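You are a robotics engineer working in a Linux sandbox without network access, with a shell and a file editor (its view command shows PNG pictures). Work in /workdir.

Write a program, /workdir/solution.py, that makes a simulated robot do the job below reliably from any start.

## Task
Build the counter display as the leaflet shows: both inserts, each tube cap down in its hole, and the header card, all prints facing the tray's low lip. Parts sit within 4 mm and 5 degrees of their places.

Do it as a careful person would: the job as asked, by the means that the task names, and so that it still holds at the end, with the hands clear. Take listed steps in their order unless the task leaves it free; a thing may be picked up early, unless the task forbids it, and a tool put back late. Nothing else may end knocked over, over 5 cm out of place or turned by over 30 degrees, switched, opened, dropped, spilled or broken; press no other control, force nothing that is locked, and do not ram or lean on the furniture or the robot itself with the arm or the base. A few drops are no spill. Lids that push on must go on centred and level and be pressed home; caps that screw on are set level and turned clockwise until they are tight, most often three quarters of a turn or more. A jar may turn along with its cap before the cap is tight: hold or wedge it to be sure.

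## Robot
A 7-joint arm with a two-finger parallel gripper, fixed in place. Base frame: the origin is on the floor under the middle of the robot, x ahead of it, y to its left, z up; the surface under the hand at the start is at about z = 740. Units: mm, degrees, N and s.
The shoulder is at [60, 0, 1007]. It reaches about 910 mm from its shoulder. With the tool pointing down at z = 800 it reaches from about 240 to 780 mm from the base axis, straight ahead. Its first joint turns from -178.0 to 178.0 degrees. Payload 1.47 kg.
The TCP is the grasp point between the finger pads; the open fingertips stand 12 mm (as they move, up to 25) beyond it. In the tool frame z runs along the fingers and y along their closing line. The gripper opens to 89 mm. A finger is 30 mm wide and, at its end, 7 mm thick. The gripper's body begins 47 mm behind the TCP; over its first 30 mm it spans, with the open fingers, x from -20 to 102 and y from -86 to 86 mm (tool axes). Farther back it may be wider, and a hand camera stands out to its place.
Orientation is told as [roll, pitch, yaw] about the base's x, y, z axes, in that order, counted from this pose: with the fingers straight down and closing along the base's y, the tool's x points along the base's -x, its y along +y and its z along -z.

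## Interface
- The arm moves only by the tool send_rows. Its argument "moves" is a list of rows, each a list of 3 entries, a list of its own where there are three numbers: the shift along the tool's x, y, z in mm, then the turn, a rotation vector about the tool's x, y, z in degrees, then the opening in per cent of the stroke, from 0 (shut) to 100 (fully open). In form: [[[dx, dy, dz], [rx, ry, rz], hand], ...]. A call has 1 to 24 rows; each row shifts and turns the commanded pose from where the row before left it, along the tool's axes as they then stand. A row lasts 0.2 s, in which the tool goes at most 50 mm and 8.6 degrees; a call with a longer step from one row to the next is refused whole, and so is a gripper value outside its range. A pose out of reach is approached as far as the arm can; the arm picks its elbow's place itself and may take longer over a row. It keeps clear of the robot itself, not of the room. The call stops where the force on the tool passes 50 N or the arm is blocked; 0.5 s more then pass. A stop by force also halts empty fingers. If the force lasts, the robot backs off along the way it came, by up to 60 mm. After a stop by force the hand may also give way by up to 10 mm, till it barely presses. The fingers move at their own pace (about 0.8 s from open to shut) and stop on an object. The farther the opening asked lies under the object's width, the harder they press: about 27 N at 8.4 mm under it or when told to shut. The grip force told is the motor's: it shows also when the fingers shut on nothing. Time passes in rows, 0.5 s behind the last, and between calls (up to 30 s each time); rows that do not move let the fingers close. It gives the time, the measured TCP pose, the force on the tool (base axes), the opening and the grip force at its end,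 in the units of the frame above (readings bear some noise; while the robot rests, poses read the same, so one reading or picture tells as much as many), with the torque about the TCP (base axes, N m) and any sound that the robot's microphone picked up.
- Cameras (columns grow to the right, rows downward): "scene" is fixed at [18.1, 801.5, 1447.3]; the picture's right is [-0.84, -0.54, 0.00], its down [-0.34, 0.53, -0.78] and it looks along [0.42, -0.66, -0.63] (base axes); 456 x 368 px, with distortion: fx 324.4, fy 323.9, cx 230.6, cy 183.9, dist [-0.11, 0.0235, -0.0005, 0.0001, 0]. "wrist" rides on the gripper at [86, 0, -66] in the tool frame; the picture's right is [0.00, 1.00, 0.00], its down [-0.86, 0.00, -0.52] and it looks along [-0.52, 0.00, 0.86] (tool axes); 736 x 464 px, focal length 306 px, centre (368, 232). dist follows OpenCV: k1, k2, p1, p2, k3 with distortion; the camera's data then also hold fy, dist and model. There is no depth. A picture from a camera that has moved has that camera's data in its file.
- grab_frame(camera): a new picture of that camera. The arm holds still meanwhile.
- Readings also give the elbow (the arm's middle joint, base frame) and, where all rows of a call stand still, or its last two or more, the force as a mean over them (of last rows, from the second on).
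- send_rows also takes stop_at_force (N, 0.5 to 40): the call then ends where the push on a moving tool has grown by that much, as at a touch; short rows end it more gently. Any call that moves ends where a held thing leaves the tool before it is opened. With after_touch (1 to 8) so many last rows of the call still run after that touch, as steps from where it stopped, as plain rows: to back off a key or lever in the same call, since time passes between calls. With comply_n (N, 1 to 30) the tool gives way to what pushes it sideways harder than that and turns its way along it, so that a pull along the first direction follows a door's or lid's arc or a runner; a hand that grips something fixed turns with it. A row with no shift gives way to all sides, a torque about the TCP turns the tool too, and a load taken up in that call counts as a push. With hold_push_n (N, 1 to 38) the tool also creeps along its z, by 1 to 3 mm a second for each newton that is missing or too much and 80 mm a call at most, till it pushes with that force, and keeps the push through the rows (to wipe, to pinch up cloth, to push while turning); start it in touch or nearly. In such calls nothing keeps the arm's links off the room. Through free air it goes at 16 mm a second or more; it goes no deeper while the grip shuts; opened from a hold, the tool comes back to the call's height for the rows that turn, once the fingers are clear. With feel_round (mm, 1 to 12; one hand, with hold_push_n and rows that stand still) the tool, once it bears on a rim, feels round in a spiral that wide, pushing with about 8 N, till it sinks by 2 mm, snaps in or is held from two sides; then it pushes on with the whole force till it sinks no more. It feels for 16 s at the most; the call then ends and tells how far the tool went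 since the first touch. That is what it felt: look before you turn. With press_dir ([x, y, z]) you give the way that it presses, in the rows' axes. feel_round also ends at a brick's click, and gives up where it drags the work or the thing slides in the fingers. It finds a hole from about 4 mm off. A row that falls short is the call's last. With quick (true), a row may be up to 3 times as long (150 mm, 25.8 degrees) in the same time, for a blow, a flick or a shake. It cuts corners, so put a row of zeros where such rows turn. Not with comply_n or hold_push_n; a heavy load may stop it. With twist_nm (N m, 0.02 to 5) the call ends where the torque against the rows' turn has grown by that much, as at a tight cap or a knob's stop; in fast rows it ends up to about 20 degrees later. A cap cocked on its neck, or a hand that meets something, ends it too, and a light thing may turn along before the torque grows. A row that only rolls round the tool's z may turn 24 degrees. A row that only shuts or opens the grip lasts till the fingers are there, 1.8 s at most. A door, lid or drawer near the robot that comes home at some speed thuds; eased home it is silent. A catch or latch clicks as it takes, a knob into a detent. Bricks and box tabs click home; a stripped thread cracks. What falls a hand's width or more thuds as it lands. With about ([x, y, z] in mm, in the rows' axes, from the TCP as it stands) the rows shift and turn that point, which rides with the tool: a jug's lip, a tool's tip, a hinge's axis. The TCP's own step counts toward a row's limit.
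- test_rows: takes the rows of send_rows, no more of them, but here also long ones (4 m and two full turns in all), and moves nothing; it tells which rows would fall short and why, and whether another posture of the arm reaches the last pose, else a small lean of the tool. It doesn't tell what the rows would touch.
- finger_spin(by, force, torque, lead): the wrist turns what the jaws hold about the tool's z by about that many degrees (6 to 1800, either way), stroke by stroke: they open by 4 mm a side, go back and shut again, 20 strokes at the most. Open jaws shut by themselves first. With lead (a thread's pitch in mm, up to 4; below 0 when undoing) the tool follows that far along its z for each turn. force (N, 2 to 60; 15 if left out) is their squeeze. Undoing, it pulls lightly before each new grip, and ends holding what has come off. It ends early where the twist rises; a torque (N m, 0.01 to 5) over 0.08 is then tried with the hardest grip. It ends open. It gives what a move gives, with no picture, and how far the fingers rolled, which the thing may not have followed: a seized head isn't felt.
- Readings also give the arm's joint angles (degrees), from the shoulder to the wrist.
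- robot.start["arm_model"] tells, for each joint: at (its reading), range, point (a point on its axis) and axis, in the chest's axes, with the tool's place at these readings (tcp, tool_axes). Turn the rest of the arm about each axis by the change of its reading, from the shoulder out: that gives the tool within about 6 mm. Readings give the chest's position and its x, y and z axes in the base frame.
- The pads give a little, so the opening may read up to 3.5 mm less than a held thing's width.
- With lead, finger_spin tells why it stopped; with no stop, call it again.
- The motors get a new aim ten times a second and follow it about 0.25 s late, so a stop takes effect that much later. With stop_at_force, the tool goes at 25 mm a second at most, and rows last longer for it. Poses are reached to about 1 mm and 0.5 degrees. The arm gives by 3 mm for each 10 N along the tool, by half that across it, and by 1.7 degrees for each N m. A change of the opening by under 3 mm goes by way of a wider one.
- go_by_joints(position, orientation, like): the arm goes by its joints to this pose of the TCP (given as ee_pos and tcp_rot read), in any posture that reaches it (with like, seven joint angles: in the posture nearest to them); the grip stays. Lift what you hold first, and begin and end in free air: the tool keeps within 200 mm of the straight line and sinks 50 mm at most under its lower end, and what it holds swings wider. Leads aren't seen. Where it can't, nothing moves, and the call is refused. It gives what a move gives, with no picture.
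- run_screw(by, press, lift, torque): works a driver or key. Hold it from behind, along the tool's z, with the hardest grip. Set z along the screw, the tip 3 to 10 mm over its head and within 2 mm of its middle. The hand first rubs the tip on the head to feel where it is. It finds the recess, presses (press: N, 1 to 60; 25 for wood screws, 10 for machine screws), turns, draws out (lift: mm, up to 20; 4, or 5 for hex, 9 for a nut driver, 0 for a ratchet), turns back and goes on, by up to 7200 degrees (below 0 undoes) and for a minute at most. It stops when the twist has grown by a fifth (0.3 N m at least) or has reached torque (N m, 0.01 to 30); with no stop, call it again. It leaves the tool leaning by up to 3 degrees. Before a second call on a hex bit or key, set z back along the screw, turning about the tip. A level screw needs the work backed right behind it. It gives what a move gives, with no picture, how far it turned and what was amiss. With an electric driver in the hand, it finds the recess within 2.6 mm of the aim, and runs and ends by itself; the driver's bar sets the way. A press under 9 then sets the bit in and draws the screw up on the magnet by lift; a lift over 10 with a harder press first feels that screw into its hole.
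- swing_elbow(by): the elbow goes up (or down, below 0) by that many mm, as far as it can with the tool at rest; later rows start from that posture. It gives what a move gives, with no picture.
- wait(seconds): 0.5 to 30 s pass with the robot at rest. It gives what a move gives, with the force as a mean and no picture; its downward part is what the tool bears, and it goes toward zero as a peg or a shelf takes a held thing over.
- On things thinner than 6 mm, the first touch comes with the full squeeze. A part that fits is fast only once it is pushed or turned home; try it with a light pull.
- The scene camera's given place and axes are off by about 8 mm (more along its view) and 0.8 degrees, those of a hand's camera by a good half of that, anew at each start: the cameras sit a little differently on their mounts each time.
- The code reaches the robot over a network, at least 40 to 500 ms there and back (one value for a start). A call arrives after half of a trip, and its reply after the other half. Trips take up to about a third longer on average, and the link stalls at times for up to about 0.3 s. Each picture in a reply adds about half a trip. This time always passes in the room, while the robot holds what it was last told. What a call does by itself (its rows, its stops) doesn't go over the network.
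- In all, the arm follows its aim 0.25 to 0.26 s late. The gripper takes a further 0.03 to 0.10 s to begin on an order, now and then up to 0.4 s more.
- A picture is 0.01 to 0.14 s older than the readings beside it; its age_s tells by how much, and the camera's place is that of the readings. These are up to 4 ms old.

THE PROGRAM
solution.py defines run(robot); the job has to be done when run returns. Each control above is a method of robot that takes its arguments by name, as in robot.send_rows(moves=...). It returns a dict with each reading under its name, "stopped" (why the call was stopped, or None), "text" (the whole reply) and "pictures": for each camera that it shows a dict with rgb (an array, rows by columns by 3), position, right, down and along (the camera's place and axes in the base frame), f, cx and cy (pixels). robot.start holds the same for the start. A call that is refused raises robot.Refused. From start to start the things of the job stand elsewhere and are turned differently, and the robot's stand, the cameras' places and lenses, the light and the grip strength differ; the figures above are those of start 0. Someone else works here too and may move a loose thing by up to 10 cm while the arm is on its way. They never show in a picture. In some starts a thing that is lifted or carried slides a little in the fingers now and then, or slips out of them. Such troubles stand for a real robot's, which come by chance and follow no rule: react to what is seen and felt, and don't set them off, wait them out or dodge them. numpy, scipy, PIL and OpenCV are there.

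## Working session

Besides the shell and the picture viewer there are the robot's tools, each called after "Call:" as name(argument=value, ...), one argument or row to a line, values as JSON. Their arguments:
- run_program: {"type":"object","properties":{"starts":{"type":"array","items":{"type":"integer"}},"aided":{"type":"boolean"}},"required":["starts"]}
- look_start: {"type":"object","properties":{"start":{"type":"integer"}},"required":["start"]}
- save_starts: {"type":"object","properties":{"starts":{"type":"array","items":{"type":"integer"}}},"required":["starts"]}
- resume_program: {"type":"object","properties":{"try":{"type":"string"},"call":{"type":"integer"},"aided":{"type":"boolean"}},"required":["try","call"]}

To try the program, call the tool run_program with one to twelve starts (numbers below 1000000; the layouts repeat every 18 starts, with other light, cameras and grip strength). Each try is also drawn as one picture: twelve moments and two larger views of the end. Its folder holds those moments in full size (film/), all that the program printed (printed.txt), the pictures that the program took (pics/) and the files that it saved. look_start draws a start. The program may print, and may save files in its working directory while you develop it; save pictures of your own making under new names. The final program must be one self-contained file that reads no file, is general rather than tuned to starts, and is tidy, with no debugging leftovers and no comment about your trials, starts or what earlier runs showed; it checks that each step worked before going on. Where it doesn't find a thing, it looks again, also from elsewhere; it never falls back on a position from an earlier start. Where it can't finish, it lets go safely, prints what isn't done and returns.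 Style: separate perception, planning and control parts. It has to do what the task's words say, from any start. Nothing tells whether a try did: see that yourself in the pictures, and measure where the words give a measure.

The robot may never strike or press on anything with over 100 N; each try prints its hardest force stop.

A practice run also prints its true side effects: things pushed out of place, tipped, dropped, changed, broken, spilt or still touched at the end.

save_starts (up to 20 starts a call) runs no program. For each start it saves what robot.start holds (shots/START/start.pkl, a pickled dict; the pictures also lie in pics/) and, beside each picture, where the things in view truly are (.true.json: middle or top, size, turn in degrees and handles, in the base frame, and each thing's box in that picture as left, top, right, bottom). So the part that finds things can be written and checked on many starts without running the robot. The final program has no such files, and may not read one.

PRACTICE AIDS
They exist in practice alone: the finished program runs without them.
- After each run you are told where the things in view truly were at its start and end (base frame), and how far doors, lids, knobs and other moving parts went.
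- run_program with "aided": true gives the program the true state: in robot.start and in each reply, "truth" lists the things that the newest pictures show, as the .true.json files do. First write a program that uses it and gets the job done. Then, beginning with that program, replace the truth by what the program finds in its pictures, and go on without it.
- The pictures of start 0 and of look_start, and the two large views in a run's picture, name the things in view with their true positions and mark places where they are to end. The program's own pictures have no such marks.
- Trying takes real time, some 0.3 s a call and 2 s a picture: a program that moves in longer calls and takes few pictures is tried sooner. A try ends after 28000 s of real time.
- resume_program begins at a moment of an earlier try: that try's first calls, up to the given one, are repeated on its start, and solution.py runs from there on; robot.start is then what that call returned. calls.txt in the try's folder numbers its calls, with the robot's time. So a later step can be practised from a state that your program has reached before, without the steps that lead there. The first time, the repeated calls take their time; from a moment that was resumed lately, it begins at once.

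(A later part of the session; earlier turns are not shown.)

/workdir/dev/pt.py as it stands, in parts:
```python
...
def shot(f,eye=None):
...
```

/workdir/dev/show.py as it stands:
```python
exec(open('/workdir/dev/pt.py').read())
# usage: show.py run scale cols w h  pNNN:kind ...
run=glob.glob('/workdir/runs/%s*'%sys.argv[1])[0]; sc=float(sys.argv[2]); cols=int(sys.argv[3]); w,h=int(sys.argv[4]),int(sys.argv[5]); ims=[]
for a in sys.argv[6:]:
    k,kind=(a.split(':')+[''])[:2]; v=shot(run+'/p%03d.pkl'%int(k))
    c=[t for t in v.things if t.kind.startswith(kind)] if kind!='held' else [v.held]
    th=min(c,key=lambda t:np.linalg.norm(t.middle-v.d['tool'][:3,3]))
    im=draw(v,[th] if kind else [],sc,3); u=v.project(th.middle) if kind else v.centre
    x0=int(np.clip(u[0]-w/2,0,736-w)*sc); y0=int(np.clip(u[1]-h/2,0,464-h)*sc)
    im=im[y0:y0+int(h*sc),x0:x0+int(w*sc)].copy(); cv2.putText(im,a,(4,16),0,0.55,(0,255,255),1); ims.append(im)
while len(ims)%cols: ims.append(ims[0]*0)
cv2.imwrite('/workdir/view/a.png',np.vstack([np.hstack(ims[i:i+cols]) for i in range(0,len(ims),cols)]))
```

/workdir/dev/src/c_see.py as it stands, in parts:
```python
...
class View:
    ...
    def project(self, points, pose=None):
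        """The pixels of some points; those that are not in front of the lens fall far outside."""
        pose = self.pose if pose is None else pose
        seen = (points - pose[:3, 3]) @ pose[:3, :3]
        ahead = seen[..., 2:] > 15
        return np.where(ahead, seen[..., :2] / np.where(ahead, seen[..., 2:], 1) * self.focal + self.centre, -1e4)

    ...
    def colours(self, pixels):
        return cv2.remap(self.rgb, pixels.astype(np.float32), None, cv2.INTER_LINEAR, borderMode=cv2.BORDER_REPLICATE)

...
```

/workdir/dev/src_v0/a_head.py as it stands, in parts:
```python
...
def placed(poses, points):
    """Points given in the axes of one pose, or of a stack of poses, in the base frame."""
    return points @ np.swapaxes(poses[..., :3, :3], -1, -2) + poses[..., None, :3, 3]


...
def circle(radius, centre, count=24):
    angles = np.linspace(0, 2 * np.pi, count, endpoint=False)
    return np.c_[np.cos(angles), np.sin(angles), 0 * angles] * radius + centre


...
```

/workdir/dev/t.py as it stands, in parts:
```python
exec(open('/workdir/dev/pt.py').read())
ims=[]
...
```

```bash
cd /workdir && sed -n 292,325p dev/src/e_plan.py; ls runs | tail -8; ls runs/014_start0 | head -80; cut -c1-200 runs/014_start0/log.txt | grep -v '^  File\|^    [a-z~]' | head -90
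```

```text
    """Grasps from which a lying tube can be stood on its cap: the hand leans over the crimp."""
    return [flank_grasp(tube, table, 0, tilt, along, 0, 1.5 * (27 - tilt) + along)
            for tilt in (27, 21, 15, 9) for along in (2, 12)]


def shifting_grasps(tube, table, leans=(0, 10, -10)):
    """Grasps with which a lying tube can be laid elsewhere; they lean only where the tube is round."""
    return [flank_grasp(tube, table, side, tilt, along, lean, abs(tilt) + abs(along - 2) + 8 * abs(lean))
            for side in (0, 180) for tilt in (0, 15, -15, 30, -30, -45) for along in (2, -15, -30)
            for lean in leans if along == -30 or not lean]


class Planner:
    """Chooses grasps, places to set things down, and places to look from."""

    def __init__(self, kinematics, eye, things):
        self.kinematics, self.eye, self.things = kinematics, eye, things
        self.ground = None

    def mark_ground(self):
        """Takes the area among the things, as they stand now, as the part of the table that may be used."""
        feet = np.vstack([placed(thing.pose, thing.shape.corners) for thing in self.things])
        self.ground = cv2.convexHull(feet[feet[:, 2] < self.eye.table + 60, :2].astype(np.float32))

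    def space(self, width, load=None, hold=None, without=()):
        things = [thing for thing in self.things if thing not in without and thing.rest != "held"]
        return Space(self.kinematics, self.eye.table, things, width, load, hold)

    def outer_end(self, pose):
        """0 where a pose's x axis points away from the robot, else 180."""
        return 0 if pose[:3, 0] @ self.kinematics.outward(pose[:3, 3]) > 0 else 180

    def next_move(self, thing, goals):
        """The first move on a thing's way to one of its goals, or None where there is no way."""
010_start32
010_start33
010_start34
010_start35
011_start0
012_start0
013_start0
014_start0
calls.txt
film
film.png
log.txt
p000.pkl
p001.pkl
p002.pkl
p003.pkl
p004.pkl
p005.pkl
p006.pkl
p007.pkl
p008.pkl
p009.pkl
p010.pkl
p011.pkl
p012.pkl
p013.pkl
p014.pkl
p015.pkl
p016.pkl
p017.pkl
p018.pkl
p019.pkl
p020.pkl
p021.pkl
p022.pkl
p023.pkl
p024.pkl
p025.pkl
p026.pkl
p027.pkl
p028.pkl
p029.pkl
p030.pkl
p031.pkl
p032.pkl
p033.pkl
p034.pkl
p035.pkl
p036.pkl
p037.pkl
p038.pkl
p039.pkl
p040.pkl
p041.pkl
p042.pkl
p043.pkl
p044.pkl
p045.pkl
p046.pkl
p047.pkl
p048.pkl
p049.pkl
p050.pkl
pics
printed.txt
solution.py
  22    26 calibrated [-2.5, -4.26, -11.1, -0.3, -0.32, 0.46] 0.75 table 740.0
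  27    46    stop: stopped in row 6: the force on the [511.1, -72.5, 764.1] [0.1, -0.3, 0.4] [-0.06, -0.01, -0.02] w 40.1
  45    72 calibrated [-2.58, -2.14, -11.69, -0.05, -0.27, 0.49] 0.81 table 740.3
  45    72 === FILL tall insert [ 0.  25.3  4. ]
  45    72 take tall insert upright [531.8 417.8 767.3] -> built [501.6 144.9 771.3] cost 0/0/15
  50    80   refit p011 tall insert True 0.98 moved [0.2 0.1 0. ] err [ 0.  -0.1  0.3 -0.1] tilt 0
  55    86   took w 54.9
  59    90   hold p012 True 0.79 [ 0.3  0.  -0.3 -0.   0.2 -0.1] err [ 0.3  0.2  0.2 -0.2] tilt 0 w 54.9
  59    90   refit p012 tray True 0.97 moved [-0.2 -0.3 -0. ] err [ 0.7 -0.9  0.3 -0.2] tilt 0
  68   101    stop: stopped in row 3: the force on the [501.7, 145.1, 807.3] [-0.2, 1.2, 0.1] [0.02, 0.01, 0.01] w 54.9
  68   101   enter True at [ 0.  -0.3  0.1] [-0.2, 1.2, 0.1] [0.02, 0.01, 0.01]
  72   104   refit p013 tall insert True 0.98 moved [ 0.3 -0.5  0.2] err [-0.3 -0.8  0.3 -0.1] tilt 0
  72   104 === FILL low insert [  0.  -31.2   4. ]
  72   104 take low insert upright [424.7 372.7 756.3] -> built [557.9 143.4 760.3] cost 0/0/9
  77   110   refit p014 low insert True 0.98 moved [ 0.3 -0.   0. ] err [-0.  -0.3  0.3  0.3] tilt 0
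  82   116   took w 54.8
  86   121   hold p015 True 0.87 [-0.1  0.1 -0.4  0.2  0.2 -0. ] err [-0.1  0.5  0.1 -0.1] tilt 0 w 54.8
  86   121   refit p015 tray True 1.00 moved [-0.5  0.4  0.1] err [ 0.2 -0.5  0.3 -0.2] tilt 0
  90   126   enter True at [-0.3  0.3 29.4] [0.1, -0.5, 1.4] [0.02, 0.03, 0.0]
  94   129   refit p016 low insert True 0.97 moved [-0.3  0.1  0.8] err [ 0.2 -0.   0.3 -0.4] tilt 0
  94   129 === FILL cream tube [-70.5   0.   36. ]
  94   129 take cream tube lying [ 311.9 -141.1  748.3] -> upright [ 461.2 -147.9  790.3] cost 12/0/65
  99   137   refit p017 cream tube True 0.51 moved [ 0.3 -0.7  0.5] err [ 0.2 -0.3  0.3  0.2] tilt 98
  99   137   TROUBLE the cream tube is not where it was
 100   140 FIND cream tube [ 312.2 -141.3  748.3]
 102   143    REFUSED go_by_joints it found no way there; nothing moved
 105   145   found lying [ 312.2 -140.9  748.3] err [ 0.2  0.1  0.3 -0.7] tilt 98
 105   145 take cream tube lying [ 312.2 -140.9  748.3] -> upright [ 461.2 -147.9  790.3] cost 12/0/65
 109   150   refit p019 cream tube True 0.63 moved [-0.2  0.2  0. ] err [ 0.1  0.3  0.3 -0.7] tilt 98
 109   150   TROUBLE the cream tube is not where it was
 110   153 FIND cream tube [ 312.1 -140.7  748.3]
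 112   156    REFUSED go_by_joints it found no way there; nothing moved
 115   158   found lying [ 311.9 -140.8  748.3] err [-0.1  0.2  0.3 -0.7] tilt 98
 115   158 take cream tube lying [ 311.9 -140.8  748.3] -> upright [ 461.2 -147.9  790.3] cost 12/0/65
 119   163   refit p021 cream tube True 0.65 moved [ 0.4 -3.   1.9] err [ 0.2 -1.2  0.3  1.1] tilt 98
 119   163   TROUBLE the cream tube is not where it was
 120   166 FIND cream tube [ 312.2 -142.2  748.3]
 122   169    REFUSED go_by_joints it found no way there; nothing moved
 125   171   found lying [ 311.9 -141.   748.3] err [-0.1  0.   0.3 -0.8] tilt 98
 125   171 take cream tube lying [ 311.9 -141.   748.3] -> upright [ 461.2 -147.9  790.3] cost 12/0/65
 129   176   refit p023 cream tube True 0.62 moved [0.3 0.3 0.1] err [ 0.2  0.4  0.3 -0.6] tilt 98
 134   183   took w 31.6
 141   196    stop: stopped in row 6: the force on the [461.3, -172.0, 796.4] [0.7, 0.2, 0.5] [0.01, 0.02, -0.01] w 31.6
 143   198 take cream tube upright [ 461.2 -147.9  790.3] -> built [500.4  73.7 830.3] cost 0/0/10
 148   207   refit p025 cream tube True 0.43 moved [ 2.8 -0.  -4.4] err [ 2.   0.1  0.3 -4.4] tilt 0
 153   213   took w 6.0
 157   219   hold p026 True 0.44 [-3.5  0.3  0.   0.2  1.6  0. ] err [-0.2 -0.2  0.4 -0.1] tilt 0 w 6.0
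 157   219   refit p026 tall insert True 0.99 moved [-1.8  1.1  0.1] err [-0.   0.3  0.3  0. ] tilt 0
 164   228    stop: stopped in row 8: the force on the [499.0, 74.7, 889.4] [-0.3, 0.2, 0.3] [0.01, -0.02, 0.03] w 6.0
 164   228   enter True at [-0.5  0.3  0.5] [-0.3, 0.2, 0.3] [0.01, -0.02, 0.03]
 168   231   refit p027 tall insert True 0.99 moved [ 0.2  0.  -0. ] err [ 0.2  0.4  0.3 -0. ] tilt 0
 168   231 === FILL cream tube [-23.5   0.   36. ]
 168   231 take cream tube lying [367.3 529.8 748.3] -> upright [486.2 427.1 790.3] cost 2/0/57
 173   238   refit p028 cream tube True 0.67 moved [0.2 0.  0.5] err [-0.5 -0.8  0.3  0.8] tilt 98
 173   238   TROUBLE the cream tube is not where it was
 174   241 FIND cream tube [367.5 530.2 748.3]
 178   246   found lying [367.5 530.1 748.3] err [-0.5 -0.9  0.3  0.7] tilt 98
 178   246 take cream tube lying [367.5 530.1 748.3] -> upright [486.2 427.1 790.3] cost 2/0/57
 182   252   refit p030 cream tube True 0.66 moved [ 0.2 -0.4  0.1] err [-0.4 -1.2  0.3  0.8] tilt 98
 182   252   TROUBLE the cream tube is not where it was
 183   255 FIND cream tube [367.6 529.8 748.3]
 187   260   found lying [367.4 530.8 748.3] err [-0.6 -0.2  0.3 -0.7] tilt 98
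 187   260 take cream tube lying [367.4 530.8 748.3] -> upright [486.2 427.1 790.3] cost 2/0/57
 191   266   refit p032 cream tube True 0.63 moved [ 0.5 -2.2  1.5] err [-0.3 -1.   0.3  0.8] tilt 98
 191   266   TROUBLE the cream tube is not where it was
 192   269 FIND cream tube [367.7 530.  748.3]
 196   274   found lying [367.2 531.2 748.3] err [-0.8  0.2  0.3 -0.8] tilt 98
 196   274 take cream tube lying [367.2 531.2 748.3] -> upright [486.2 427.1 790.3] cost 2/0/57
 200   280   refit p034 cream tube True 0.59 moved [ 0.4 -2.6  1.6] err [-0.5 -1.   0.3  0.8] tilt 98
 200   280   TROUBLE the cream tube is not where it was
 201   283 FIND cream tube [367.5 530.  748.3]
 205   288   found lying [367.5 529.9 748.3] err [-0.5 -1.1  0.3  0.7] tilt 98
 205   288 take cream tube lying [367.5 529.9 748.3] -> upright [486.2 427.1 790.3] cost 2/0/57
 209   294   refit p036 cream tube True 0.60 moved [ 0.1 -0.3  0.2] err [-0.4 -1.2  0.3  0.9] tilt 98
 209   294   TROUBLE the cream tube is not where it was
 210   297 FIND cream tube [367.6 529.8 748.3]
 214   302   found lying [367.  531.5 748.3] err [-1.   0.5  0.3 -0.6] tilt 98
 214   302 take cream tube lying [367.  531.5 748.3] -> upright [486.2 427.1 790.3] cost 2/0/57
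 218   307   refit p038 cream tube True 0.61 moved [ 0.9 -2.8  1.5] err [-0.3 -1.1  0.3  0.9] tilt 98
 218   307   TROUBLE the cream tube is not where it was
 219   310 FIND cream tube [367.7 529.9 748.3]
 223   315   found lying [367.5 531.1 748.3] err [-0.5  0.1  0.3 -0.8] tilt 98
 223   315 take cream tube lying [367.5 531.1 748.3] -> upright [486.2 427.1 790.3] cost 2/0/57
 227   321   refit p040 cream tube True 0.61 moved [ 0.4 -2.4  1.7] err [-0.3 -0.9  0.3  0.9] tilt 98
 227   321   TROUBLE the cream tube is not where it was
 228   324 FIND cream tube [367.7 530.1 748.3]
 232   329   found lying [367.2 531.2 748.3] err [-0.8  0.2  0.3 -0.8] tilt 98
 232   329 take cream tube lying [367.2 531.2 748.3] -> upright [486.2 427.1 790.3] cost 2/0/57
 236   335   refit p042 cream tube True 0.63 moved [ 0.6 -2.5  1.7] err [-0.4 -0.9  0.3  0.8] tilt 98
 236   335   TROUBLE the cream tube is not where it was
```

View /workdir/start0/pics/000_scene.png

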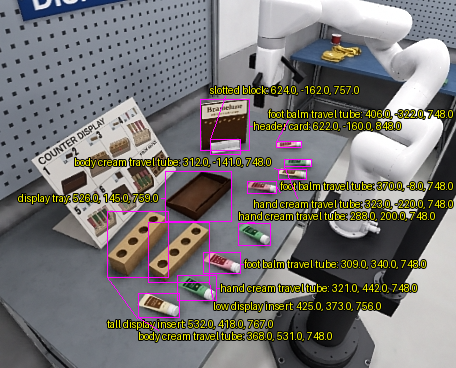

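```bash
cd /workdir && python3 dev/show.py 014 3 3 170 140 17:cream 19:cream 28:cream 25:cream 26:held 27:cream
```

```text
(no output)
```

View /workdir/view/a.png

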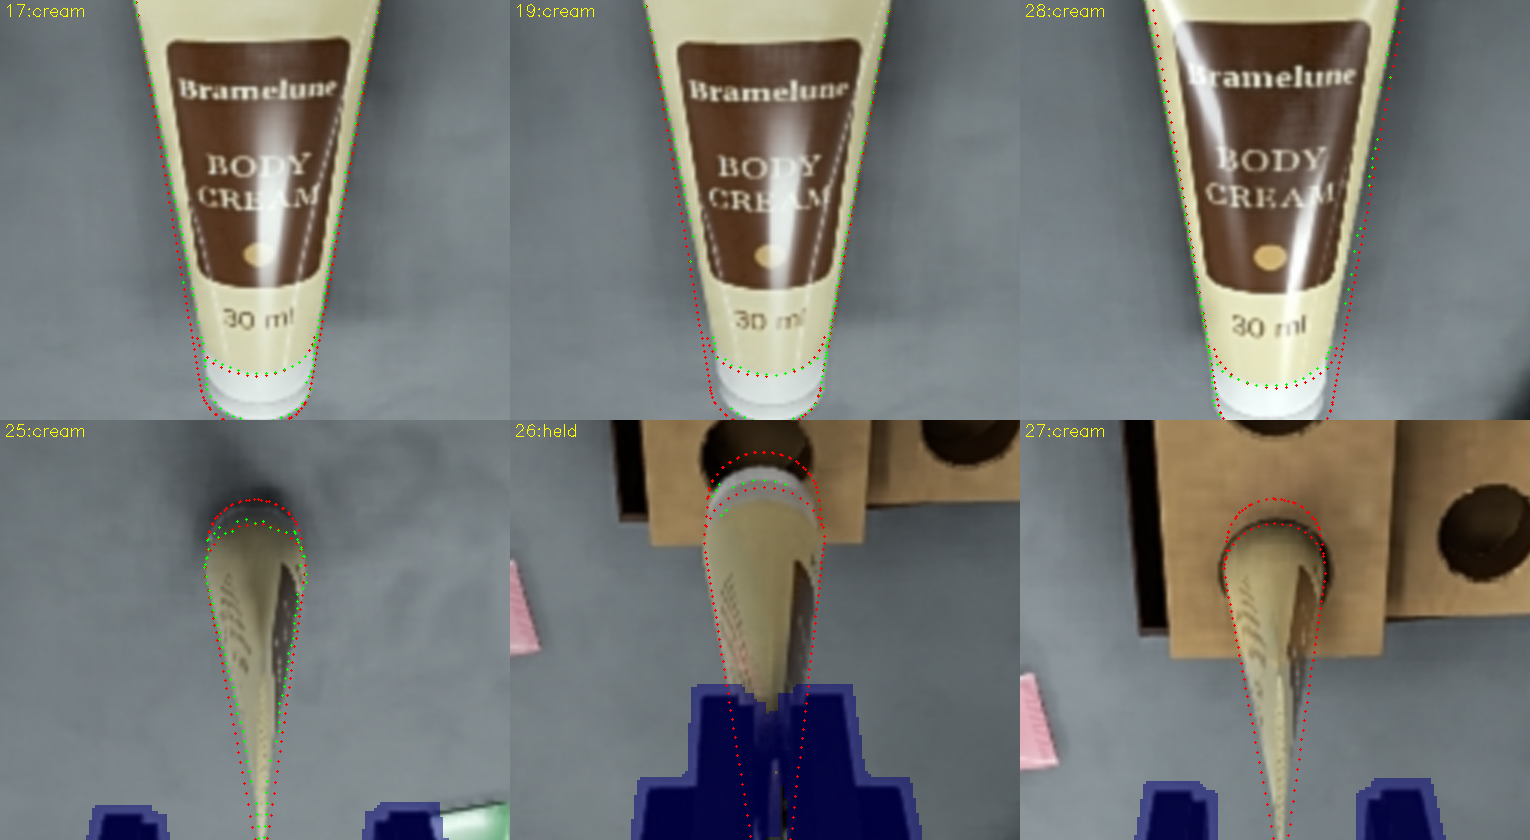

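```bash
cd /workdir && cat > dev/t5.py <<'EOF'
exec(open('/workdir/dev/pt.py').read())
run=glob.glob('/workdir/runs/014*')[0]
v=shot(run+'/p017.pkl')
print([t for t in v.truth if 'tube' in t['kind']][:2])
# rectify the lying tube onto its mid-plane
ims=[]
for k in (17,21,28,32):
    v=shot(run+'/p%03d.pkl'%k); th=min([t for t in v.things if t.kind.startswith('cream')],key=lambda t:np.linalg.norm(t.middle-v.d['tool'][:3,3]))
    sc=7; xs=np.arange(-26,26,1/sc); zs=np.arange(108,-8,-1/sc)
    P=np.stack(np.broadcast_arrays(xs[None,:],0*xs[None,:],zs[:,None]),-1)
    px=v.project(placed(th.pose,P.reshape(-1,3))).reshape(len(zs),len(xs),2)
    im=np.clip(v.colours(px),0,255).astype(np.uint8)[:,:,::-1].copy()
    for z in range(0,101,10):
        a=np.interp(z,(17.5,100),(12.5,19))
        for s in (-1,1): cv2.circle(im,(int((s*a+26)*sc),int((108-z)*sc)),1,(0,0,255),-1)
        cv2.putText(im,str(z),(0,int((108-z)*sc)),0,0.4,(0,255,255),1)
    ims.append(im)
cv2.imwrite('/workdir/view/a.png',np.hstack(ims))
EOF
python3 dev/t5.py
```

```text
[{'name': 'body cream travel tube', 'centre': [368.0, 531.0, 748.0], 'size': [38.0, 25.0, 100.0], 'yaw': -82.0, 'tilt': 98, 'foot_top_z': [729.0, 767.0], 'kind': 'cream tube'}, {'name': 'body cream travel tube', 'centre': [312.0, -141.0, 748.0], 'size': [38.0, 25.0, 100.0], 'yaw': -85.0, 'tilt': 98, 'foot_top_z': [729.0, 767.0], 'kind': 'cream tube'}]
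```

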